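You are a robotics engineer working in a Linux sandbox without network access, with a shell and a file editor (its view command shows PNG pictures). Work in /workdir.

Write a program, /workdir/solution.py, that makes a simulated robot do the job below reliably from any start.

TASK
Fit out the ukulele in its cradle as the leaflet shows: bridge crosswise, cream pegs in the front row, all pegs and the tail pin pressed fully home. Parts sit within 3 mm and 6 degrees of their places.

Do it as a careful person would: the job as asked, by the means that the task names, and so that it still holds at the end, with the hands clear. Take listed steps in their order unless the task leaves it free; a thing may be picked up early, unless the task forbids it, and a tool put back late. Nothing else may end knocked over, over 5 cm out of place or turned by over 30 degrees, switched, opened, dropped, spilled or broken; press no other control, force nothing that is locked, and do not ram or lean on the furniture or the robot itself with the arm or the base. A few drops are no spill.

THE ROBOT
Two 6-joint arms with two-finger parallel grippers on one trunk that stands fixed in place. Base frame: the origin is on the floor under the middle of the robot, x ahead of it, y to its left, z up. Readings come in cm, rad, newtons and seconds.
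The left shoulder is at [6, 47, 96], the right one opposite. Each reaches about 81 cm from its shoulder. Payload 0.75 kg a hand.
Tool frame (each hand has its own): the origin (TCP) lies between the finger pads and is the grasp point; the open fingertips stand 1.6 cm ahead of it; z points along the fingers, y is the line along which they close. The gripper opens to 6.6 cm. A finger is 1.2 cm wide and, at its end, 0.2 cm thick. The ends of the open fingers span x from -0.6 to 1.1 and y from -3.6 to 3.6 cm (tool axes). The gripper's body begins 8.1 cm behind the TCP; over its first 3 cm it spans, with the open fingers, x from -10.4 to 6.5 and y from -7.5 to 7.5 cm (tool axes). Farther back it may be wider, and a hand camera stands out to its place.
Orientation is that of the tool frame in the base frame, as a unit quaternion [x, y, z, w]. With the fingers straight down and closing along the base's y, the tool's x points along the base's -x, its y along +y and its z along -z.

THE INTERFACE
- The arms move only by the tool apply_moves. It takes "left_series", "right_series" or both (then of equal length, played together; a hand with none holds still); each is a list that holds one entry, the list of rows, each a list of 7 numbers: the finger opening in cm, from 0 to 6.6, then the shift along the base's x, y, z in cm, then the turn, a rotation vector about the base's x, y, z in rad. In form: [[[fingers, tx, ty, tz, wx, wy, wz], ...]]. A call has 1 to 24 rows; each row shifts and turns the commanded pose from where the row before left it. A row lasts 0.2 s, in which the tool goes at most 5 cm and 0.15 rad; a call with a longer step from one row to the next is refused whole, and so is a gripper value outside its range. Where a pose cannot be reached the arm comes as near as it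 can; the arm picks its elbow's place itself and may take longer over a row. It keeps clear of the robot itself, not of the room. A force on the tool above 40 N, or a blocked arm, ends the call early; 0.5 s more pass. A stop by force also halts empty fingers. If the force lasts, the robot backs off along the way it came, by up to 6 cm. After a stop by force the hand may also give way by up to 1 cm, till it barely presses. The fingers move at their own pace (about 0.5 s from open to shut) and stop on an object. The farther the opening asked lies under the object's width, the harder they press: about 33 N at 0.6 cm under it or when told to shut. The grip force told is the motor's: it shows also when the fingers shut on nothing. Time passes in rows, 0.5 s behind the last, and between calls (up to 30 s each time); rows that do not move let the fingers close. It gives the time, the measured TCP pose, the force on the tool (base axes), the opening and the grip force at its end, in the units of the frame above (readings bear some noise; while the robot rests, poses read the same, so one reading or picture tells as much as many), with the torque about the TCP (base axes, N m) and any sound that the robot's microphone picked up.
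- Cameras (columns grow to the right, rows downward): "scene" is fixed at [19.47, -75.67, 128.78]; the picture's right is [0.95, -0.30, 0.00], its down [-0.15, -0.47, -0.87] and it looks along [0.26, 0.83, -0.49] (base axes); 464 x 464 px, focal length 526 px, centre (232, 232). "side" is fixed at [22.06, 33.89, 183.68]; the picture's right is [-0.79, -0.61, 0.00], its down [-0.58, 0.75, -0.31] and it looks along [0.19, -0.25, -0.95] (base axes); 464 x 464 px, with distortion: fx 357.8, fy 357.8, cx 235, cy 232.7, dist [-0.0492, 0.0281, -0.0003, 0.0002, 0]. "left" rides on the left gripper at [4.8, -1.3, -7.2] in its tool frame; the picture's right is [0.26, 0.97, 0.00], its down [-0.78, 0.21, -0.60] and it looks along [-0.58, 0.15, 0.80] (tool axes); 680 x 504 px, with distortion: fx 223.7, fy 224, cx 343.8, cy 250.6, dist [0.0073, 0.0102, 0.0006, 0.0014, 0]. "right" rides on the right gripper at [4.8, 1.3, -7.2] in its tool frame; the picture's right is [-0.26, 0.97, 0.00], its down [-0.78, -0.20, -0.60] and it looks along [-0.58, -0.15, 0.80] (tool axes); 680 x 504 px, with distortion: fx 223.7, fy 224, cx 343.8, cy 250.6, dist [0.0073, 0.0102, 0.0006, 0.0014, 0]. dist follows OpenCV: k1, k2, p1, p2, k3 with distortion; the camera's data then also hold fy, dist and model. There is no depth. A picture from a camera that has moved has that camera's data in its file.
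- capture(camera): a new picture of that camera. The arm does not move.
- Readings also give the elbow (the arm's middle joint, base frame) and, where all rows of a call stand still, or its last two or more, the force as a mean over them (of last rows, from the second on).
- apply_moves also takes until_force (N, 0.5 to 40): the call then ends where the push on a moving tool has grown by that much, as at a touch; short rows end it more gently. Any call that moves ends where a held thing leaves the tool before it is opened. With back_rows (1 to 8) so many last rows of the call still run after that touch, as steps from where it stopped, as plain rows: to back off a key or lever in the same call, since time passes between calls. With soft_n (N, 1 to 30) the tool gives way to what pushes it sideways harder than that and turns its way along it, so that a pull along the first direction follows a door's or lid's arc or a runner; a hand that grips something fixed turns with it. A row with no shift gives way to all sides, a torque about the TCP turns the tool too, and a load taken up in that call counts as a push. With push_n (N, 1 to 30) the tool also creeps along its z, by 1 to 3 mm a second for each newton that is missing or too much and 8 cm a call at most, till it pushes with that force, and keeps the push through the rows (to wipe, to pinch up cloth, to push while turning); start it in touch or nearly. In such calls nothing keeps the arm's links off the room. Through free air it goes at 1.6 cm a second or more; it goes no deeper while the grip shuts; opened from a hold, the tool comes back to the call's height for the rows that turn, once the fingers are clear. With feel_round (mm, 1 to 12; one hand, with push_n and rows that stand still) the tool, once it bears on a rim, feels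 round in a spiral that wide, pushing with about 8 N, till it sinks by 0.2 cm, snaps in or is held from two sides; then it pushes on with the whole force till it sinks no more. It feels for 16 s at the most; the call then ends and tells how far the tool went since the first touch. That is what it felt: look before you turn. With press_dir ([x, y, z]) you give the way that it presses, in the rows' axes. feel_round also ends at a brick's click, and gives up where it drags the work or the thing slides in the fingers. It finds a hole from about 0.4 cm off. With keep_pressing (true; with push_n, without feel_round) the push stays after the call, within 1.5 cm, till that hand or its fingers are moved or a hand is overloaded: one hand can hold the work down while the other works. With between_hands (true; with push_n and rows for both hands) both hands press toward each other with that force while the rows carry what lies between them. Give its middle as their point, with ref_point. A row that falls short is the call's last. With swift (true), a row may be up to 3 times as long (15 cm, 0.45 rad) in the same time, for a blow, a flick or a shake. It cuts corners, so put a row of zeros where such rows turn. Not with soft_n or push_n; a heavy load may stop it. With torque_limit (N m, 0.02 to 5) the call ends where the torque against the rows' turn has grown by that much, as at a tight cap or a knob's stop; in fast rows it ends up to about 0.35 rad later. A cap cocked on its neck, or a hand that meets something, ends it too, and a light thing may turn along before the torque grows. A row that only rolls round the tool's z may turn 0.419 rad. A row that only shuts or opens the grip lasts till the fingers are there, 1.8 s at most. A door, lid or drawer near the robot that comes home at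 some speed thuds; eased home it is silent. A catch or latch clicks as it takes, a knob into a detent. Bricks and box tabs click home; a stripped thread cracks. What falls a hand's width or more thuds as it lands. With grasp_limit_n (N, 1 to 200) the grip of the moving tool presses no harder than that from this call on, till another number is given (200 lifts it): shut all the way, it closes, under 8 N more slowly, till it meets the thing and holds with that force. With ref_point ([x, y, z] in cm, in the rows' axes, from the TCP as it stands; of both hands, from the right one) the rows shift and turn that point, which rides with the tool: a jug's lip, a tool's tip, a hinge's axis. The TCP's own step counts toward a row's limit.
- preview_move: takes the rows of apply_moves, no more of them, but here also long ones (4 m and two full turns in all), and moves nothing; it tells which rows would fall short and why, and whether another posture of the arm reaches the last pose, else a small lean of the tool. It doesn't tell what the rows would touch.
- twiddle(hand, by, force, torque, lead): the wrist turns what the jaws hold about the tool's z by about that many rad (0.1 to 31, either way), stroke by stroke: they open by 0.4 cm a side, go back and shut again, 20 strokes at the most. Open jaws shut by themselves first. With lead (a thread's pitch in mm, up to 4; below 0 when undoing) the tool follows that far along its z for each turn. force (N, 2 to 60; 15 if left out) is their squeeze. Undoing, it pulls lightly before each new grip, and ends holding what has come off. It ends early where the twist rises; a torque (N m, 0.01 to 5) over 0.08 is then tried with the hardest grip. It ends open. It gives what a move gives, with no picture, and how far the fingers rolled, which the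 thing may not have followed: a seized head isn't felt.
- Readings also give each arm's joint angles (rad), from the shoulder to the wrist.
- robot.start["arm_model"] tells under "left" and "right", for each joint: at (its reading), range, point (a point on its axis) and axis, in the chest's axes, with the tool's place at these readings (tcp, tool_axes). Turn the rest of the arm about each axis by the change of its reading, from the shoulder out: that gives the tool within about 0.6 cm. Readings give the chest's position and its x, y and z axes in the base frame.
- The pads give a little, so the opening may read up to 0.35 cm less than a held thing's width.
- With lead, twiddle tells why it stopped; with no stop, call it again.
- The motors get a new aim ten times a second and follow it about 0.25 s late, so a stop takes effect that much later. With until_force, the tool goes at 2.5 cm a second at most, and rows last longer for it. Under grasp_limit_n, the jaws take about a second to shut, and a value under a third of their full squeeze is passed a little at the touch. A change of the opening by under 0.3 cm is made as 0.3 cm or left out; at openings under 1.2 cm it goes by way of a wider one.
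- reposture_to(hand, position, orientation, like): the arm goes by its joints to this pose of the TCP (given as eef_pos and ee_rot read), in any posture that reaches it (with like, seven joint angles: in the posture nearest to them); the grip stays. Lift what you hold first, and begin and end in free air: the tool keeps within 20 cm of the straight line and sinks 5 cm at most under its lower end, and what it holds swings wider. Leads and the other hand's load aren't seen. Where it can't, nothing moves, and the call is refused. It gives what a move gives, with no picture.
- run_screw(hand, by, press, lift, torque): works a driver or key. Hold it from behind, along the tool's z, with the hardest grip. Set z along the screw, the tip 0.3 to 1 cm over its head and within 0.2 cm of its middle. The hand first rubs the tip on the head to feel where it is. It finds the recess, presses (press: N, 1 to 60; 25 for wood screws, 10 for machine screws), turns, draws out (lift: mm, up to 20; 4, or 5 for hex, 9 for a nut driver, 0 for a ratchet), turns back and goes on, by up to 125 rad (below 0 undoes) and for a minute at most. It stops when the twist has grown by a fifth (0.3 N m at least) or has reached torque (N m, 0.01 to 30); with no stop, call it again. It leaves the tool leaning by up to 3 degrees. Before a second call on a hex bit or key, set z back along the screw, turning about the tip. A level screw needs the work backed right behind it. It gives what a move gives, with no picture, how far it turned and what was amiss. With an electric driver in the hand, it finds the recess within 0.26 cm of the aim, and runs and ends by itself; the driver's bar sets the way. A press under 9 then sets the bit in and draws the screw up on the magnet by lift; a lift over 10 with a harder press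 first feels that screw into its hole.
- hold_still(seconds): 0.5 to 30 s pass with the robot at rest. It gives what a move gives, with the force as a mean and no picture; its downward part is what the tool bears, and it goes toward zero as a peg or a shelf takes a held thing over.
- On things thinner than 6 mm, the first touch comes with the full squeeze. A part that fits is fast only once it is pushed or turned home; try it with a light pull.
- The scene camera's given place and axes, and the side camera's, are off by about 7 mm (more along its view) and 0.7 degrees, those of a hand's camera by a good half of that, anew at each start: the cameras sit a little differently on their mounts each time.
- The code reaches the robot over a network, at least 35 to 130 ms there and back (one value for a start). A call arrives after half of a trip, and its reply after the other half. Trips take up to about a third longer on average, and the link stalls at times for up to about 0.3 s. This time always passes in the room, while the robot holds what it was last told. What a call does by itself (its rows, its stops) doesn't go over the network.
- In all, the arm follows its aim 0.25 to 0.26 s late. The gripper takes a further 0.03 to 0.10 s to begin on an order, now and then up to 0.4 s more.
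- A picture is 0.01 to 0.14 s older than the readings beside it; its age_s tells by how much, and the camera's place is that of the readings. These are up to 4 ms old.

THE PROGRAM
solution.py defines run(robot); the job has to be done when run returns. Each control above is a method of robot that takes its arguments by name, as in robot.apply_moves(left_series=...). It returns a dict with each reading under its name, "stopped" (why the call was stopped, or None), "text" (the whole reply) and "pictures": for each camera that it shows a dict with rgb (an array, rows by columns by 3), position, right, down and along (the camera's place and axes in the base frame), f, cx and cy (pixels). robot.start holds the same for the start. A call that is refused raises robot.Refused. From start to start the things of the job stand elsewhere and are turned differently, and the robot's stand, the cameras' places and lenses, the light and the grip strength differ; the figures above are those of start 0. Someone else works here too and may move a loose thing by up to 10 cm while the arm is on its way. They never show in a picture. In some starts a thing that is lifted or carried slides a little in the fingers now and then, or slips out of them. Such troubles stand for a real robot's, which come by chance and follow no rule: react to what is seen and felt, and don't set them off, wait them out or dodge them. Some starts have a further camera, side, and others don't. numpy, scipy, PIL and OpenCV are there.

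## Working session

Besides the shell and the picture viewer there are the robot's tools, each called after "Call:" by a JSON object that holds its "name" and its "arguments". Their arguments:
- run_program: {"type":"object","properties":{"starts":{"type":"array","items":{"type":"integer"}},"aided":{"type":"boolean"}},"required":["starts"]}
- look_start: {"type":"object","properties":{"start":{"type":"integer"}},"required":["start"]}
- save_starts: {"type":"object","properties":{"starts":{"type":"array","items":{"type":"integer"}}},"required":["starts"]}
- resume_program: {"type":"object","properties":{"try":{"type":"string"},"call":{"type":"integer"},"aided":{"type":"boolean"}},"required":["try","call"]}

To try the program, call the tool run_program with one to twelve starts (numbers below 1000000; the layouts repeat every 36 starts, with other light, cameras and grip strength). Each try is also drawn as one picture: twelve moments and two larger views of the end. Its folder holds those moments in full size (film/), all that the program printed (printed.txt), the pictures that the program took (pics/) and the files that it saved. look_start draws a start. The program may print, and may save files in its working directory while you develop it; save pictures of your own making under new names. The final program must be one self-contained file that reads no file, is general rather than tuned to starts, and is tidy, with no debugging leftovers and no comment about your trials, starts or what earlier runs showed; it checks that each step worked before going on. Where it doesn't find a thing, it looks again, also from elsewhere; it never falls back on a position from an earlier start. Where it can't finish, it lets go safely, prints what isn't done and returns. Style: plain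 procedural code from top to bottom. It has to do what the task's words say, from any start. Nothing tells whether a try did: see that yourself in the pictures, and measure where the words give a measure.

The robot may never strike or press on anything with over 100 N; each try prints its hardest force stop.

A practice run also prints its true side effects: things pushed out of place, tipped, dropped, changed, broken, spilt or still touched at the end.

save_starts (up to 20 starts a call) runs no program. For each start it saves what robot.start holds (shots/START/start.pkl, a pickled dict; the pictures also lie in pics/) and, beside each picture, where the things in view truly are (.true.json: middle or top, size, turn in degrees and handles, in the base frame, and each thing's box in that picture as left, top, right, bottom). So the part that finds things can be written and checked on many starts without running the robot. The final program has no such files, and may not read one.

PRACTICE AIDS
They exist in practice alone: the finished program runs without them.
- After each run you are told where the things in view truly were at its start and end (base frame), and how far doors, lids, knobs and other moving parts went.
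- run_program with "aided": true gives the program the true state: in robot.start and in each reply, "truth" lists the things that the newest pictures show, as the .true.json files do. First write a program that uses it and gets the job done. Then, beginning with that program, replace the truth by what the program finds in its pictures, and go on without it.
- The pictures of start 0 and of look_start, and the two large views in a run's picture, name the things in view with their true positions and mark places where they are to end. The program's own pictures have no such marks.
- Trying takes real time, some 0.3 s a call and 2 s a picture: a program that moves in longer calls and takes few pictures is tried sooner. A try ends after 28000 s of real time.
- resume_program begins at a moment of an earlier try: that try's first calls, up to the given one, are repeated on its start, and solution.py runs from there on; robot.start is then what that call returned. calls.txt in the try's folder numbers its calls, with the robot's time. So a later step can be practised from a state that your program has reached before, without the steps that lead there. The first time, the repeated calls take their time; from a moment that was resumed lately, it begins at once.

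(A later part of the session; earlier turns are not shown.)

```bash
cd /workdir && cat src/60_plan.py
```

```text
# ---------------------------------------------------------------- choosing hand, grip and way

AWKWARD, HOPELESS = 12.0, 50.0
FINGER_ROOM = 0.5


def gripper_points(opening):
    """Points on the gripper in the tool's frame, and the room that each needs below it."""
    fingers = [(x, side * (opening / 2 + share * (0.18 + 0.44 * back)), 1.6 - back) for back in (0, 0.5, 1.2, 2.2, 3.5, 5, 7)
               for x in np.linspace(-0.165 - 0.36 * back, 0.84 + 0.2 * back, 3 + int(back)) for share in (0, 1) for side in (-1, 1)]
    body = [(x, y, z) for x in np.linspace(-10.4, 6.5, 9) for y in np.linspace(-7.5, 7.5, 8) for z in (-8.1, -15)]
    points = np.array(fingers + body)
    return points, 0.12 * (1.6 - points[:, 2])


def widened(heights, by):
    size = 2 * int(round(by / MAP_STEP)) + 1
    return cv2.dilate(heights, cv2.getStructuringElement(cv2.MORPH_ELLIPSE, (size, size)))


def headroom(heights, tools, points, room):
    """The least gap under the points of each of a stack of tools."""
    placed = np.einsum("nij,kj->nki", tools[:, :3, :3], points) + tools[:, None, :3, 3]
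    return (placed[..., 2] - under(heights, placed) - room).min(1)


def strain(arm, tools):
    """How awkward each of a stack of tool poses is for the arm."""
    wrist = tools[..., 0, 3] - arm["links"]["hand"] * tools[..., 0, 2]
    total = np.maximum((23 - wrist) / 1.5, 0) ** 2 + HOPELESS * (wrist < 19)
    for q in (joints_for(arm["links"], tools), joints_for(arm["links"], as_read(arm, tools))):
        inside = np.minimum(q - arm["links"]["limits"][:, 0], arm["links"]["limits"][:, 1] - q).min(-1)
        elbow, twist, pitch, roll = q[..., 2], np.abs(q[..., 3]), q[..., 4], np.abs(q[..., 5])
        excess = [(0.95 - elbow) / 0.3, (0.6 - elbow) / 0.08, (0.7 - pitch) / 0.3, (0.3 - pitch) / 0.04,
                  (twist - 0.7) / 0.7, (twist - 1.4) / 0.1, (roll - 1.2) / 1.5, (0.2 - inside) / 0.05]
        total = total + sum(np.maximum(e, 0) ** 2 for e in excess) / 2 + HOPELESS * ((elbow < 0.3) | (pitch < 0.2) | (inside < 0.02))
    return total


def grips_of(part, tumbled):
    """Poses of the tool in the part's frame, the width that each pinches, and its drawback.
    The fingers had better reach past the axis of a round part, which they would else squeeze away."""
    grips = []
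    for point, closing, width, drawback in part["pinches"]:
        for y in (closing, -closing):
            for tilt in range(-180, 180, 5) if tumbled else range(-60, 61, 5):
                axes = turn(-y * tilt * DEG) @ np.c_[np.cross(y, -UP), y, -UP]
                past = 0.35 * is_round(part) * axes[:, 2] * [1, 1, 0]
                grips.append((pose(point + past - axes @ FINGERTIP, axes), width, drawback))
                if is_round(part):
                    grips.append((pose(point - axes @ FINGERTIP, axes), width, drawback + 0.1 + 25 * past @ past))
    return [np.array(column) for column in zip(*grips)]


def twins(part, T):
    return np.array([T @ spin("z", degrees) for degrees in range(0, 360, part["alike"])])


def grip_costs(arm, grips, poses, heights, spare):
    """The cost of each grip on a part at each pose, with the fingers that much wider open than the part."""
    tools = poses[:, None] @ grips[0]
    tilt, skewed = np.arcsin(np.clip(-tools[..., 2, 0], -1, 1)) / DEG, np.abs(tools[..., 2, 1])
    excess = [(tilt - 12) / 42, (12 - tilt) / 25, (tilt - 35) / 17, (-20 - tilt) / 3, (skewed - 0.12) / 0.2]
    costs = strain(arm, tools) + sum(np.maximum(e, 0) ** 2 for e in excess) + HOPELESS * ((tools[..., 2, 2] > -0.45) | (skewed > 0.4))
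    for width in np.unique(grips[1]):
        rows = (costs < HOPELESS) & (grips[1] == width)
        for by, gap in ((0.2, 0.0), (0.6, 0.2)) if rows.any() else ():
            room = headroom(widened(heights, by), tools[rows], *gripper_points(min(width + spare, WIDE_OPEN)))
            costs[rows] += np.minimum((np.maximum(gap - room, 0) / 0.1) ** 2, 2 * HOPELESS if gap == 0 else 1.5)
    return costs


def radial(arm, T):
    """The level direction from the arm's shoulder to a pose."""
    return unit((T[:3, 3] - arm["links"]["shoulder"]) * [1, 1, 0])


def far_side(arm, part, seat):
    """From a seat's middle toward its edge or corner that is farthest from the shoulder, in the seat's axes."""
    way = radial(arm, seat) @ seat[:3, :3]
    return (way if is_round(part) else np.sign(way)) * [1, 1, 0]


def canted(arm, part, seat, cant, points):
    """The part at its seat with its far side dipped by the cant, raised till the lowest of the points is level with the seat."""
    T = pose(axes=turn(np.cross(UP, far_side(arm, part, seat) * [*cant, 0]) * DEG))
    return seat @ shifted(T, -carry(T, points)[:, 2].min() * UP)


def seatings(arm, part):
    """The ways in which an arm may bring a part into its seat."""
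    return [dict(pose=canted(arm, part, seat, cant, corners_of(part["form"])), cant=cant, drawback=1.5 * k)
            for seat in twins(part, place_of(part["host"]) @ part["seat"] @ pose((0.05 if part["slotted"] else 0.25) * UP))
            for k, cant in enumerate(part["cants"])]


def goal_costs(arm, grips, goals, heights):
    costs = grip_costs(arm, grips, np.array([goal["pose"] for goal in goals]), heights, FINGER_ROOM)
    return costs + [[goal["drawback"]] for goal in goals]


def plan_transfer(world, part, goals=None, start=None):
    """The best hand and grip to take the part from where it is, or from the start, to its seat or to one of the goals.
    Grips that were tried before cost more."""
    heights, starts, plans = height_map(world, part), twins(part, place_of(part) if start is None else start), []
    grips = grips_of(part, lean(starts[0]) > 45)
    for arm in world["arms"]:
        ends = goals or seatings(arm, part)
        picks, places = grip_costs(arm, grips, starts, heights, 2 * FINGER_ROOM), goal_costs(arm, grips, ends, heights)
        for tool in part["tried"]:
            picks += np.exp(-((starts[:, None] @ grips[0] - tool)[..., :3, :3] ** 2).sum((-1, -2)) / 0.15)
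        total = picks.min(0) + places.min(0) + grips[2]
        k = total.argmin()
        plans.append(dict(arm=arm, grip=grips[0][k], width=grips[1][k], cost=total[k], start=starts[picks[:, k].argmin()],
                          goal=ends[places[:, k].argmin()]["pose"]))
    return min(plans, key=lambda plan: plan["cost"])


def best_goal(world, part, goals):
    """The goal that suits the grip in which the part is held."""
    grips = inv(part["local"])[None], np.array([part["pinched"]])
    return goals[goal_costs(part["hand"], grips, goals, height_map(world, part)).argmin()]


def reach_for(arms, point):
    """The arm that best puts its fingertips on a point, and the most upright pose in which it does so with ease."""
    tilts, options = np.arange(0, 55, 5), []
    for arm in arms:
        tools = np.array([pointing(arm, *point, tilt, 1) @ pose(-FINGERTIP) for tilt in tilts])
        costs = strain(arm, tools) + (tilts / 25) ** 2
        options.append((costs.min(), arm, tools[costs.argmin()]))
    return min(options, key=lambda option: option[0])[1:]


def travel(world, arm, goal, load=None):
    """Takes the hand to the goal, as high over the things as it and its load need."""
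    regain(world, arm)
    points, room = gripper_points(arm["width"])
    if load is not None:
        corners = carry(load["local"], corners_of(load["form"]))
        points, room = np.r_[points, corners], np.r_[room, np.zeros(len(corners))]
    heights, here, best = widened(height_map(world, load), 1.5), arm["local"], None
    for level in max(here[2, 3], goal[2, 3]) + np.array([0, 2, 4, 7, 11, 16]):
        way = [shifted(T, (level - T[2, 3]) * UP) for T in (here, goal)]
        path = path_through(dict(arm, q=joints_for(arm["links"], as_read(arm, way[0])), local=way[0]), way[1:], 1.5)
        tools = np.array([twisted(tool_at(arm["links"], q), misreading(arm)) for q in path])
        gap = min(headroom(heights, tools, points, room).min(), 1.5)
        if best is None or gap > best[0] + 0.1:
            best = gap, [T for T, end in zip(way, (here, goal)) if level - end[2, 3] > 0.5]
        if gap >= 1.5:
            break
    return move(world, arm, *best[1], goal)
```

```bash
cd /workdir && cat src/35_things.py src/00_head.py
```

```text
# ---------------------------------------------------------------- the things of the job (cm)

# The ukulele's frame: the middle of the sound hole on the top face, y toward the tail.
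HALF_BODY = np.array([[1.31, 10.54], [2.92, 10.26], [4.39, 9.63], [5.78, 8.57], [6.83, 7.08], [7.68, 5.47], [8.14, 3.41],
                      [8.33, 1.2], [8.31, -1.02], [7.83, -3.04], [7.08, -5.52], [5.88, -8.11], [5.12, -10.37], [4.55, -12.34],
                      [3.43, -14.69], [2.36, -16.59], [2.2, -18.0], [2.11, -25.0], [2.11, -31.89], [2.78, -33.09],
                      [3.72, -34.65], [3.85, -37.0], [3.95, -41.0], [3.97, -44.61], [3.45, -45.83], [2.53, -46.48], [1.38, -46.9]])
TOP_HEIGHT = 3.8
TAIL_HOLE, FRETBOARD_MIDDLE, NUT_SLOT, DOWELS = 8.3, -21.15, -31.85, (-14.5, -27.5)
MEDALLION_PITS = [(2.7, -8.5), (-2.7, -8.5)]
PEG_ROWS, PEG_COLUMNS = {"black": 2.3, "cream": -2.3}, (-35.5, -38.5, -41.5, -44.5)
FINGERTIP = np.array([0.34, 0.0, 1.6])


def mirrored(half):
    return np.r_[half[::-1], half * [-1, 1]]


def ukulele_shape():
    edges = [marks(mirrored(HALF_BODY), -0.1, 4, "orange", "table", 0.3, -1),
             marks(mirrored(HALF_BODY), -2.5, 4, "orange", "any", 0.1, 1),
             marks(circle(0.43, 0, TAIL_HOLE, 16), 0, 0.85, "ink", "orange"),
             marks(oblong(3.66, 0.87, 0, NUT_SLOT), 0, 0.85, "ink", "orange", 0.5),
             marks(circle(5.05, n=48), 0, 0.5, "any", "orange", 0.3, -1)]
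    for k in range(36):
        angles, radii = (10 * k + np.array([-4.18, 0, 4.18])) * DEG, np.array([5.47, 6.59, 5.47])
        edges.append(marks(np.c_[radii * np.cos(angles), radii * np.sin(angles)], 0, 0.5, "ink", "orange", closed=False))
    edges += [marks(circle(0.435, x, y, 16), 0, 0.85, "ink", "orange") for x in PEG_ROWS.values() for y in PEG_COLUMNS]
    edges += [marks(circle(1.45, x, y), 0, 1.5, "any", "orange", 0.5, -1) for x, y in MEDALLION_PITS]
    solids = [prism(mirrored(HALF_BODY[a:b]) * [0.97, 1], -2.5, -0.1, "orange", 0) for a, b in ((15, 19), (0, 16), (18, 27))]
    solids += [prism(circle(4.6), -1, -0.09, "ink", 0)] + [lathe([(0.3, 0), (0.3, 0.66), (0.19, 0.9)], "cream", 1, 0, y) for y in DOWELS]
    return shape(solids, edges)


def fingers_shape(width):
    """The two fingers at that opening, in the tool's frame."""
    wedge = np.array([(0.84, 0, 1.6), (-0.165, 0, 1.6), (0.84, 0.18, 1.6), (-0.165, 0.18, 1.6), (1.9, 0.55, -3.75), (1.9, 2.55, -3.75),
                      (-2.69, 0.71, -5.45), (-2.69, 2.85, -5.45), (1.57, 0.7, -5.45), (1.57, 2.5, -5.45)])
    bulge = [(1.8, -3.75), (2.32, -4.27), (2.58, -4.85), (2.45, -5.45), (1.8, -5.85), (1.8, -9), (-2.8, -9), (-2.8, -5.3), (-0.3, -3.8)]
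    root = np.array([(x, y, z) for x, z in bulge for y in (0.15 - 0.1 * z, 3.1)])
    return shape([solid(points * [1, side, 1] + [0, side * width / 2, 0], "black", weight)
                  for side in (-1, 1) for points, weight in ((wedge, 1), (root, 0))])


def peg_shape(paint):
    return shape([lathe([(0.3, 0), (0.4, 0.15), (0.4, 1.35)], paint, 0.2), lathe([(0.68, 1.35), (0.68, 1.56)], paint),
                  lathe([(0.36, 1.56), (0.36, 2.39)], paint), lathe([(0.64, 2.39), (0.8, 2.54), (0.8, 3.62), (0.58, 3.9)], paint)])


def pin_shape():
    rings = [marks(circle(r), z, 0.8, "brass", "brass", 0.6, wall) for r, z, wall in ((0.6, 3.18, 0), (0.9, 2.87, 1), (0.9, 1.96, 1))]
    return shape([lathe([(0.3, 0), (0.4, 0.15), (0.4, 1.35)], "brass", 0.3), lathe([(0.75, 1.35), (0.75, 1.57)], "brass", 0.6),
                  lathe([(0.45, 1.57), (0.9, 1.96), (0.9, 2.87), (0.6, 3.18)], "brass")], rings, 0.82)


def medallion_shape():
    angles = np.arange(7, 18) * np.pi / 6
    petal = np.c_[0.72 + 0.45 * np.cos(angles), 0.26 * np.sin(angles)]
    return shape([prism(circle(0.9), 1.3, 1.401, "petal", 0), lathe([(1.4, 0), (1.4, 1.2), (1.23, 1.4)], "shell", 0.5)],
                 [marks(petal @ about(2, k * np.pi / 3)[:2, :2], 1.4, 0.5, "petal", closed=False) for k in range(6)])


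def soundboard_shape():
    return shape([prism(oblong(5.4, 1.8), 0.6, 1.8, "brown", 1.5), prism(circle(5, n=48), 0, 0.6, "wood", 0.7)],
                 [marks(oblong(4.47, 0.48), 1.8, 0.48, "ink", weight=0.5)])


def fretboard_shape():
    holes = [marks(circle(0.356, 0, y, 12), 0.86, 0.69, "any", "brown", 2) for y in (6.65, -6.39)]
    frets = [21.36 - 31.56 * 2 ** (-k / 12) for k in (1, *range(3, 13), 14, 15)]
    sides = [marks(np.array([[-1.9, y - side * 0.055], [1.9, y - side * 0.055]])[::-side], 0.915, 0.3, "brown", weight=0.3, closed=False)
             for y in frets for side in (-1, 1)]
    return shape([prism(oblong(4.19, 20.42, 0, 0.03), 0, 0.8, "brown")], holes + sides)


def rack_shape():
    return shape([prism(oblong(9.43, 23.9), 0, 1.75, "wood")])


def block_shape():
    return shape([prism(oblong(6, 10), 0, 1.0, "wood")], [marks(oblong(3.65, 0.9, 0, y), 1.0, 0.9, "any", "wood", 0.2) for y in (-3, 3)])


def leaflet_shape():
    """The room behind the ukulele in which the leaflet leans back."""
    return shape([solid([(x, y, z - TOP_HEIGHT) for x, z in ((10, 0), (24, 27), (45, 27), (45, 0)) for y in (-56, 14)], "any", 0)])


def across(axis, width, heights, drawback=0.0):
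    return [(np.array([0, 0, z]), np.eye(3)["xy".index(axis)], width, drawback + 0.3 * k) for k, z in enumerate(heights)]


# What is known of each kind of thing:
#   form, raised     its shape, and how far over the table it rests
#   tries            how often to try to fit that shape to a picture
#   lies, slant      the ways it can lie (turn about x, and the turn about z after which it looks the same), and how unevenly
#   pinches          where to take it (point, closing direction, width, drawback)
#   rim              how far from its middle and how high it can be drawn along with the fingertips
#   alike            the step between turns that fit its seat alike
#   foot, depth      the points that go into its seat, and how deep
#   slotted          whether that seat is a slot, on whose end it may ride
#   lookout          from where to look at the seat before the part hides it
#   cants, lead      by how many degrees to dip its far side along x and y, and how far short of the seat to land it
#   bearing          how far below to aim while it bears on the rim
#   entry, home      from what depth on it is caught, and how near the bottom it counts as home
#   play, askew      the covariance of its pose in its seat, and of what it may be off if it has not got in
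#   pushes, presses  the forces (and rockings) with which to push it in from the grip, and those with which to press it from above
#   holds            where the ukulele is to be held down meanwhile
LOOSE_FIT = dict(depth=0.6, bearing=0.1, entry=0.06, home=0.27, slotted=False, pushes=(), presses=(6, 10),
                 play=spread([0.03, 0.03, 0.2], 2), askew=spread([0.1, 0.1, 0.4], 6))
SLOT_FIT = dict(LOOSE_FIT, lies=[(0, 180), (90, 180)], alike=180, slotted=True,
                play=spread([0.15, 0.03, 0.2], [2, 6, 0.5]), askew=spread([0.2, 0.05, 0.4], [3, 8, 0.5]))
PUSH_FIT = dict(LOOSE_FIT, lies=[(0, 15), (83, 360), (180, 15)], alike=15, foot=at_height(circle(0.3, n=8), 0), depth=1.35,
                cants=[(0, 0)], lead=(0, 0), bearing=0.5, entry=0.2, home=-np.inf,
                pushes=((7, ()), (14, (-1.2, 1.0))), presses=(19, 22, 25, 22, 25, 28, 22, 25, 28, 30))
KINDS = {
    "ukulele": dict(form=ukulele_shape(), lies=[(0, 360)], raised=TOP_HEIGHT - 2.5, tries=18),
    "rack": dict(form=rack_shape(), lies=[(0, 180)]),
    "block": dict(form=block_shape(), lies=[(0, 180)]),
    "soundboard": dict(LOOSE_FIT, form=soundboard_shape(), lies=[(0, 180)], alike=180, foot=at_height(circle(5), 0),
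                       cants=[(1.8, 1.8)], lead=(0.25, 0.25), rim=np.array([3.4, 0.6]),
                       pinches=across("y", 1.8, [1.1]) + across("x", 5.4, [1.1], 2.0)),
    "fretboard": dict(LOOSE_FIT, form=fretboard_shape(), lies=[(0, 180)], alike=360, raised=0.4, slant=(0.4, 3, 10), tries=8,
                      foot=np.array([[0, y - FRETBOARD_MIDDLE, 0] for y in DOWELS]), depth=0.9, lookout=(-4.5, 0, 0),
                      cants=[(0, 0), (-5, 0), (-10, 0)], lead=(0.03, 0.03), bearing=0.4, entry=0.19,
                      askew=spread([0.3, 0.4, 0.5], [3, 14, 3]),
                      pinches=[(np.array([0, y, 0.4]), np.eye(3)[0], 4.2, (y / 6) ** 2) for y in range(-8, 9, 2)]),
    "nut": dict(SLOT_FIT, form=shape([prism(oblong(3.6, 0.8), 0, 1.8, "ebony")]), foot=at_height(oblong(3.6, 0.8), 0),
                cants=[(4, 4)], lead=(0.4, 0.13), pinches=across("y", 0.8, [1.1, 1.35, 1.55, 1.7]) + across("x", 3.6, [1.1, 1.4], 0.6)),
    "saddle": dict(SLOT_FIT, form=shape([prism(oblong(4.4, 0.4), 0, 1.9, "bone")]), foot=at_height(oblong(4.4, 0.4), 0),
                   cants=[(3.5, 6)], lead=(0.4, 0.12), pinches=across("y", 0.4, [1.2]) + across("x", 4.4, [1.2], 0.6)),
    "medallion": dict(LOOSE_FIT, form=medallion_shape(), lies=[(0, 60), (90, 360), (180, 15)], alike=15, foot=at_height(circle(1.4), 0),
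                      cants=[(6, 6)], lead=(0.25, 0.25), home=0.42, pinches=across("x", 2.8, [0.85])),
    "tail pin": dict(PUSH_FIT, form=pin_shape(), pinches=across("x", 1.8, [2.2]), holds=[np.array([0, -40, 0])]),
    "cream peg": dict(PUSH_FIT, form=peg_shape("cream"), pinches=across("x", 1.6, [2.75])),
    "black peg": dict(PUSH_FIT, form=peg_shape("ebony"), pinches=across("x", 1.6, [2.75])),
}


def is_round(part):
    return part["alike"] <= 15


"""Fits out the Tahitian ukulele in its cradle, in the order of the leaflet."""
import cv2
import numpy as np
from scipy.spatial import ConvexHull
from scipy.spatial.transform import Rotation
```

```bash
cd /workdir && cat ws.py | head -60; cat t60.py | head -40; grep -n "^3[45] " runs/044_start288/log.txt | cut -c1-200
```

```text
"""rebuilds a world from a saved look"""
from lv import *
class R: pass
def world_at(run,k,key='after',drop=()):
    D,v=load(run,k); r=R(); r.start=pickle.load(open('/workdir/shots/0/start.pkl','rb')); w=set_up(r); A=D[key]
    arm=w['things'][D['hand']]; table=w['things']['table']; table['local']=D['after']['table']; w['cov'][table['slot'],table['slot']]=spread([0,0,0.05],0)
    arm['mount']=inv(D['after'][D['hand']])@D['cam']; arm['width']=D['width']
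    put(w,arm,D['after'][D['hand']],spread(0.15,0.4) if np.abs(D['after'].get('ukulele',np.eye(4))-D['before'].get('ukulele',np.eye(4))).max()>0 else spread(0.4,1.2))
    for n,T in A.items():
        t=w['things'][n]
        if 'form' in t and n not in drop: put(w,t,T,spread(0.05,0.3),table)
    arm['placed']=True; v.update(arm=arm); return w,v,D
def explain(w,v,name):
    t=w['things'][name]; t['local']=None; H=height_map(w,t); table=w['things']['table']; slant=t.get('slant',np.array([0.02,0.2,0.2])); rough=0.4+np.ptp(corners_of(t['form']))/40
    for T in guesses(w,v,t,H,ground_in(v,in_the_way(w,v,t))):
        cam=sway(w,table,T[:3,3])-sway(w,v['arm'],T[:3,3]); cov=spread([rough,rough,slant[0]],[*slant[1:],10],about(2,heading(T)*DEG))+cam@w['cov']@cam.T
        f=fit(v,t['form'],T,cov,in_the_way(w,v,t),tries=1); print('  guess',T[:3,3].round(1),round(heading(T)),round(lean(T)),'->',f['pose'][:3,3].round(1),round(heading(f['pose'])),'%.2f/%d worth %.2f'%(f['share'],f['count'],worth(t,f)))
if __name__=='__main__':
    for k in sys.argv[3:]:
        w,v,D=world_at(sys.argv[1],int(k)); print(k); explain(w,v,sys.argv[2])
from lv import *
ims=[]; L=[a.split('/') for a in sys.argv[1:]]
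for run,k in L:
    d,v=load(run,int(k)); ims.append(draw(v,placed(d)+[(v['fingers'],d['after'][d['hand']])],sc=1,gamma=0.8)[::-1,::-1])
mont(ims,3,'/workdir/v/a.png',0.85,[r[9:]+'/'+k for r,k in L])
72:34 see_held -12.96 +13.27 h -2.91 -2.88 r -0.2 -0.5 +45.2 F [-22, 22, 2] w 3.48 [0.46, -0.01, 2.75] uku 0.81/156 nut 0.99/76
73:34 sink 0.25 -13.17 +13.18 h -3.24 -3.24 r -0.2 +0.0 +45.3 [6, -9, 5]
74:34 sink 0.25 -13.17 +13.21 h -3.28 -3.28 r -0.1 +0.0 +45.3 [-5, 4, 3]
75:34 sink 0.4 -13.28 +13.29 h -3.64 -3.62 r +0.5 +0.4 +45.3 [-23, 22, 4]
76:34 sink 0.4 -13.25 +13.26 h -3.64 -3.62 r +0.4 +0.4 +45.3 [1, -2, 10]
77:34 sink 0.55 -13.25 +13.26 h -3.64 -3.62 r +0.4 +0.4 +45.3 [-2, 1, 9]
78:35 set_down True [48.0, 4.0, 73.98] [47.55, 4.54, 74.84] 19.16 uku 0.79/402 nut 0.77/70 nut 0.77/70
```

```bash
cd /workdir && cat src/50_arm.py src/70_survey.py
```

```text
# ---------------------------------------------------------------- the arms
# A joint rests short of its aim by its sag and friction. That lag is learnt for either way of moving and added to the aim.

LAGS = np.array([[0, -1.1, -0.5, 0, 0, 0], [0.11, 1.05, 0.45, 0.15, 0.25, 0.14]]).T * DEG
LAG_DOUBT = np.array([[0.1, 0.4, 0.4, 0.15, 0.2, 0.15], [0.05, 0.25, 0.15, 0.08, 0.1, 0.08]]).T * DEG
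LAG_SCATTER = np.array([0.1, 0.16, 0.19, 0.14, 0.18, 0.16]) * DEG
LAG_DRIFT = np.array([0.01, 0.05, 0.06, 0.04, 0.06, 0.05]) * DEG
STIFFNESS = np.array([100, 265, 300, 40, 75, 15]) * 100.0
WIDE_OPEN = 6.6
LEAST_BEND = 0.4
SHOULDER, PITCH = 1, 4
FINE_JOINTS = [0, SHOULDER, PITCH, 5]


def camera_pose(picture):
    u, _, v = np.linalg.svd(np.array([picture["right"], picture["down"], picture["along"]]).T)
    return pose(picture["position"], u @ v)


def add_arm(world, hand):
    start = world["robot"].start
    links, q = links_of(start, hand), np.array(start[hand + "_joint angles"])[TURNING]
    mount = inv(tool_at(links, q)) @ camera_pose(start["pictures"][hand])
    arm = add_thing(world, hand, links=links, q=q, aim=q, lags=LAGS.copy(), lag_cov=LAG_DOUBT[..., None] ** 2 * np.eye(2),
                    opening=WIDE_OPEN, width=start[hand + "_width"], mount=mount, told_mount=mount, looked_from=q, astray=True)
    put(world, arm, tool_at(links, q), spread(0.5, 3))
    return arm


def misreading(arm):
    return twist_to(tool_at(arm["links"], arm["q"]), arm["local"])


def as_read(arm, T):
    """What the arm reads when its tool is truly at T (one pose or a stack)."""
    error, T = misreading(arm), np.array(T)
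    T[..., :3, 3] -= error[:3]
    T[..., :3, :3] = turn(-error[3:]) @ T[..., :3, :3]
    return T


def note_joints(arm, q):
    arm.update(local=twisted(tool_at(arm["links"], q), misreading(arm)), q=q)


def note(world, reply):
    """Takes in a reply. The tool's place is read more finely than the joints, and so refines them."""
    for arm in world["arms"]:
        q = np.array(reply[arm["name"] + "_joint angles"])[TURNING]
        T, points, axes = skeleton(arm["links"], q)
        note_joints(arm, q + np.linalg.pinv(np.cross(axes, T[:3, 3] - points).T, 0.1) @ (reply[arm["name"] + "_eef_pos"] - T[:3, 3]))
        arm["width"] = reply[arm["name"] + "_width"]
    world["heard"] += str(reply.get("heard"))


def lag_terms(arm, q, way):
    """What sag and friction count for in the lags of joints that have moved that way. The shoulder's grow with the reach."""
    reach = np.linalg.norm((tool_at(arm["links"], q)[:3, 3] - arm["links"]["shoulder"])[:2])
    return np.c_[np.ones(6), way] * np.array([1, reach / 50, 1, 1, 1, 1])[:, None]


def learn_lags(arm, way):
    terms = lag_terms(arm, arm["q"], way)
    for j in np.flatnonzero(way):
        cov, miss = arm["lag_cov"][j], arm["aim"][j] - arm["q"][j] - terms[j] @ arm["lags"][j]
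        gain = cov @ terms[j] / max(terms[j] @ cov @ terms[j] + LAG_SCATTER[j] ** 2, abs(miss) * LAG_SCATTER[j] / 2)
        arm["lags"][j] += gain * miss
        cov -= np.outer(gain, terms[j] @ cov)


def send(world, arm, aims, **options):
    """Plays joint aims, a row each. True if they all ran."""
    rows = []
    for aim in aims:
        step = twist_to(tool_at(arm["links"], arm["aim"]), tool_at(arm["links"], aim))
        count = int(max(np.linalg.norm(step[:3]) / 4.8, np.linalg.norm(step[3:]) / 0.14)) + 1
        rows += [[float(arm["opening"]), *(step / count).tolist()]] * count
        arm["aim"] = aim
    for first in range(0, len(rows), 24):
        reply = world["robot"].apply_moves(**{arm["name"] + "_series": [rows[first:first + 24]]}, **options)
        note(world, reply)
        if reply["stopped"] or any("out of reach" in key for key in reply):
            for other in world["arms"]:
                other.update(aim=other["q"] + (lag_terms(other, other["q"], [0, -0.7, -0.7, 0, 0, 0]) * other["lags"]).sum(1), astray=True)
            return False
    return True


def bearing_down(arm, newtons):
    """How far the aim has to lie beyond the joints for the fingertips to press straight down with that force."""
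    T, points, axes = skeleton(arm["links"], arm["q"])
    return np.cross(axes, carry(T, FINGERTIP) - points) @ (-newtons * UP) / STIFFNESS


def follow(world, arm, path, free=True, newtons=0):
    """Takes the joints along a path, ending with that push, for which the shoulder is never aimed upward.
    In free air the lags are learnt from where the joints come to rest."""
    last, stroke, aims = arm["q"], np.zeros(6), []
    for k, q in enumerate(path):
        step = (q - last) * (np.abs(q - last) > 0.05 * DEG)
        last, stroke = last + step, step + stroke * (step * stroke >= 0)
        way = np.sign(stroke)
        if newtons:
            way[SHOULDER] = max(way[SHOULDER], 0)
        lag = (lag_terms(arm, q, way) * arm["lags"]).sum(1)
        aims += [] if aims else [arm["q"] + lag]
        aims.append(q + lag + bearing_down(arm, newtons * (k + 1) / len(path)))
    arm["lag_cov"][:, 0, 0] += LAG_DRIFT ** 2 * np.linalg.norm(np.abs(np.diff([arm["q"], *path], axis=0)).sum(0)) / DEG
    ran = send(world, arm, aims + aims[-1:])
    if ran and free and not arm["astray"]:
        learn_lags(arm, np.sign(stroke) * (np.abs(stroke) > 0.3 * DEG))
    return ran


def relax(world, arm):
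    """Takes the push off whatever the hand bears on."""
    if not arm["astray"]:
        follow(world, arm, [arm["q"]], free=False)


def path_through(arm, goals, pace):
    """Joint angles along straight lines through true poses of the tool, eased at each of them."""
    links, path = arm["links"], [arm["q"]]
    for goal in goals:
        a, b = path[-1], joints_for(links, as_read(arm, goal))
        A, B = tool_at(links, a), tool_at(links, b)
        count = 1 + int(np.ceil(1.5 * max(np.linalg.norm(B[:3, 3] - A[:3, 3]) / pace, np.abs(b - a).max() / 0.12)))
        for share in np.arange(1, count + 1) / count:
            share = share * share * (3 - 2 * share)
            path.append(joints_for(links, pose(A[:3, 3] + share * (B[:3, 3] - A[:3, 3]), tool_at(links, a + share * (b - a))[:3, :3])))
    return [within_reach(links, q, LEAST_BEND) for q in path[1:]]


def move(world, arm, *goals, pace=3.5, free=True, newtons=0):
    return follow(world, arm, path_through(arm, goals, pace), free, newtons)


def steer(world, arm, goal, within, free=True):
    """Moves till the readings have the tool at the goal."""
    for _ in range(4):
        if not move(world, arm, goal, pace=1.0, free=free) or np.linalg.norm(arm["local"][:3, 3] - goal[:3, 3]) < within:
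            break


def regain(world, arm):
    """After a stop the commanded pose is unknown: sets it anew, in free air."""
    for _ in range(3):
        if not arm["astray"]:
            return
        aim = within_reach(arm["links"], joints_for(arm["links"], shifted(tool_at(arm["links"], arm["q"]), 1.5 * UP)), 0.6)
        T = tool_at(arm["links"], aim)
        try:
            note(world, world["robot"].reposture_to(hand=arm["name"], position=T[:3, 3].tolist(), like=np.insert(aim, 2, 0).tolist(),
                                                    orientation=Rotation.from_matrix(T[:3, :3]).as_quat().tolist()))
            arm.update(aim=aim, astray=False)
        except world["robot"].Refused:
            send(world, arm, [aim + [0, -0.15, 0.2, 0, 0, 0]])


def fingers_to(world, arm, opening):
    arm["opening"] = float(np.clip(opening, 0, WIDE_OPEN))
    return send(world, arm, [arm["aim"]] * 3)


def look(world, arm):
    """A picture of the hand's camera, by which the hand is placed against the ukulele if that shows."""
    picture = world["robot"].capture(camera=arm["name"])["pictures"][arm["name"]]
    note_joints(arm, joints_for(arm["links"], camera_pose(picture) @ inv(arm["told_mount"])))
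    gone = twist_to(tool_at(arm["links"], arm["looked_from"]), tool_at(arm["links"], arm["q"]))
    far = np.linalg.norm(gone[:3]) + 8 * np.linalg.norm(gone[3:])
    loosen(world, arm, spread(min(0.05 + 0.025 * far, 0.5), min(0.15 + 0.07 * far, 1.5)))
    arm["looked_from"] = arm["q"]
    view = dict(read_picture(picture), arm=arm, pose=arm["local"] @ arm["mount"], fingers=fingers_shape(arm["width"]))
    if arm["mount"] is arm["told_mount"]:
        find_mount(world, view)
    arm["placed"] = place_hand(world, view)
    return view


def place_hand(world, view):
    """Corrects the hand's pose by the ukulele. If much of that should show and does not fit, the hand may be far off."""
    arm, ukulele = view["arm"], world["things"]["ukulele"]
    if locate(world, view, ukulele, 0.55, spread(0.7, 2.5), loose=arm):
        return True
    due = known(ukulele) and edges_due(view, ukulele, in_the_way(world, view, ukulele)) > 300
    return due and locate(world, view, ukulele, 0.75, spread(3, 7), loose=arm)


def find_mount(world, view):
    """Places the camera on its hand by the fingers in its picture."""
    arm = view["arm"]
    found = fit(dict(view, pose=arm["told_mount"]), view["fingers"], np.eye(4), lever(spread(0.35, 0.4), -arm["told_mount"][:3, 3]))
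    if found["share"] > 0.7:
        arm["mount"] = inv(found["pose"]) @ arm["told_mount"]
        view["pose"] = arm["local"] @ arm["mount"]
        loosen(world, arm, spread(0.4, 0.4))


def pointing(arm, x, y, z, tilt, swing=0.5):
    """The tool at a place, leaning by that many degrees: straight ahead (swing 0), or away from its shoulder (swing 1)."""
    bearing = np.arctan2(*(np.array([x, y]) - arm["links"]["shoulder"][:2])[::-1])
    return pose([x, y, z], about(2, swing * bearing) @ about(1, (180 - tilt) * DEG))


# ---------------------------------------------------------------- finding the things

# Places (x, y, z, tilt) from which a hand's camera takes in the table.
STATIONS = {"left": [(48, 10, 98, 15), (42, 5, 96, 0), (44, 36, 98, 0), (52, 36, 98, 25), (34, 28, 96, 0)],
            "right": [(48, -10, 98, 15), (42, -5, 96, 0), (44, -36, 98, 0), (52, -30, 98, 20), (34, -24, 96, 0)]}
PARKED = {"left": (36, 46, 102, 0), "right": (36, -46, 102, 0)}
WORK_AREA = (26, -54), (72, 54)


def park(world, arm):
    if not arm.get("parked"):
        travel(world, arm, pointing(arm, *PARKED[arm["name"]]))
        arm["parked"] = True


def call_up(world, arm):
    """Gives an arm the table to itself."""
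    for other in world["arms"]:
        if other is not arm:
            park(world, other)
    if arm.get("parked"):
        arm.update(parked=False, astray=True)


def stock(world, view, holder):
    """Enters what stands in a holder, which is turned whichever way round the picture bears out.
    A part that was taken out may lie elsewhere."""
    parts = [part for part in world["parts"] if part.get("kept", [None])[0] is holder and not known(part)]
    fingers = [(view["fingers"], place_of(view["arm"]))]
    ways = [holder["local"] @ spin("z", degrees) for degrees in (0, 180)]
    shares = np.array([[fit(view, part["form"], place_of(holder["on"]) @ way @ part["kept"][1], spread(0.2, 1), fingers, tries=1)["share"]
                        for part in parts] for way in ways])
    best = shares.sum(1).argmax()
    whole = in_frame(view, project(view, carry(place_of(holder), corners_of(holder["form"]))), -10).all()
    if shares[best].sum() > (0.3 if whole else 0.5) * len(parts) + 0.15:
        holder.update(local=ways[best], stocked=True)
        for part, share in zip(parts, shares[best]):
            if share > 0.6 or "hand" not in part:
                put(world, part, place_of(holder) @ part["kept"][1], lever(spread([0.04, 0.04, 0.02], [1.5, 1.5, 5]), -1.3 * UP), holder)
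        for part, share in zip(parts, shares[best]):
            if "hand" in part:
                search(world, view, part, max(0.65, share + 0.1))


def unstock(world, holder):
    holder.update(stocked=False, local=None)
    for part in world["parts"]:
        if part["on"] is holder:
            part.update(on=None, local=None)


def forget(world, part):
    """Marks a part as lost, and with it the holder that it stood in."""
    support = part["on"]
    part.update(last=place_of(part)[:3, 3], on=None, local=None)
    if support.get("stocked"):
        unstock(world, support)


def take_stock(world, view):
    """Checks or finds all that stands free on the table."""
    for thing in world["things"].values():
        if "form" not in thing or "done" in thing or thing.get("stocked") or thing["name"] == "ukulele" and view["arm"]["placed"]:
            continue
        if thing["name"] in ("rack", "block"):
            if search(world, view, thing):
                stock(world, view, thing)
        elif "kept" not in thing or "hand" in thing and thing["on"] is not thing["kept"][0]:
            review(world, view, thing)


def survey(world, enough, jitter=0.0):
    """Looks over the table from one station after another till there is enough."""
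    for arm in world["arms"]:
        for k, (x, y, z, tilt) in enumerate(STATIONS[arm["name"]]):
            if enough(arm, k):
                break
            call_up(world, arm)
            travel(world, arm, pointing(arm, x + jitter, y + 2 * jitter, z - abs(jitter), tilt))
            take_stock(world, look(world, arm))


def set_up(robot):
    """The world before anything is seen: the table, the hands, and the parts with their seats, in the leaflet's order."""
    world = dict(robot=robot, things={}, cov=np.zeros((0, 0)), parts=[], heard="", begun=False)
    put(world, add_thing(world, "table"), pose([50, 0, TABLE_HEIGHT]), spread([0, 0, 0.5], 0))
    world["arms"] = [add_arm(world, hand) for hand in ("left", "right")]
    ukulele, rack, block = (add_thing(world, name, **KINDS[name]) for name in ("ukulele", "rack", "block"))

    def add_part(name, kind, host, place, kept=None):
        part = add_thing(world, name, kind=kind, host=host, seat=pose(place), tried=[], **KINDS[kind])
        if kept:
            part["kept"] = kept[0], pose(kept[1])
        world["parts"].append(part)
        return part

    soundboard = add_part("soundboard", "soundboard", ukulele, (0, 0, -0.6))
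    add_part("fretboard", "fretboard", ukulele, (0, FRETBOARD_MIDDLE, 0))
    add_part("nut", "nut", ukulele, (0, NUT_SLOT, -0.6))
    add_part("saddle", "saddle", soundboard, (0, 0, 1.2), (block, (0, 3, 0.5)))
    add_part("tail pin", "tail pin", ukulele, (0, TAIL_HOLE, -1.35), (rack, (0, -10, 0.4)))
    for k, (x, y) in enumerate(MEDALLION_PITS):
        add_part(f"medallion {k + 1}", "medallion", ukulele, (x, y, -0.6))
    for colour, x in PEG_ROWS.items():
        for k, y in enumerate(PEG_COLUMNS):
            add_part(f"{colour} peg {k + 1}", f"{colour} peg", ukulele, (x, y, -1.35), (rack, (2.75 * np.sign(x), 10 - 5 * k, 0.4)))
    return world
```

```bash
cd /workdir && cat lv.py | head -50; rm -f v/a.png; python3 lv.py 044_start288 33 34 35 36 38 40 c=nut r=110
```

```text
"""lv.py RUN looks... [r=radius px] [c=thing to centre on] [raw] [full]"""
from eng import *
def load(run,k):
    d=pickle.load(open(glob.glob(f'/workdir/runs/{int(run):03d}_*/look{k:03d}.pkl')[0] if '_' not in str(run) else f'/workdir/runs/{run}/look{k:03d}.pkl','rb'))
    d['picture']['rgb']=cv2.imdecode(d['picture']['rgb'],1); v=read_picture(d['picture']); v['pose']=d['cam']; v['fingers']=fingers_shape(d['width']); return d,v
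def kind(n): return n if n in KINDS else n[:-2]
def placed(d,key='after'): return [(KINDS[kind(n)]['form'],T) for n,T in d[key].items() if kind(n) in KINDS]
if __name__=='__main__':
    o=dict(a.split('=') for a in sys.argv[2:] if '=' in a); ims=[]; ks=[int(a) for a in sys.argv[2:] if a.isdigit()]
    for k in ks:
        d,v=load(sys.argv[1],k); A=d['after'][d['hand']]; r=int(o.get('r',45)); sc=1 if 'full' in sys.argv else max(2,int(240/r))
        im=draw(v,[] if 'raw' in sys.argv else placed(d)+[(v['fingers'],A)],sc=sc,gamma=float(o.get('g',0.8)))
        P={**d['before'],**d['after']}[o['c'].replace('_',' ')][:3,3] if 'c' in o else carry(A,[0.6,0,3])
        ims.append(im[::-1,::-1] if 'full' in sys.argv else cropat(v,im,P,r,sc,int(o.get('s',380))))
    mont(ims,int(o.get('n',3 if 'full' in sys.argv else 5)),'/workdir/v/a.png',0.85 if 'full' in sys.argv else 1,ks)
```

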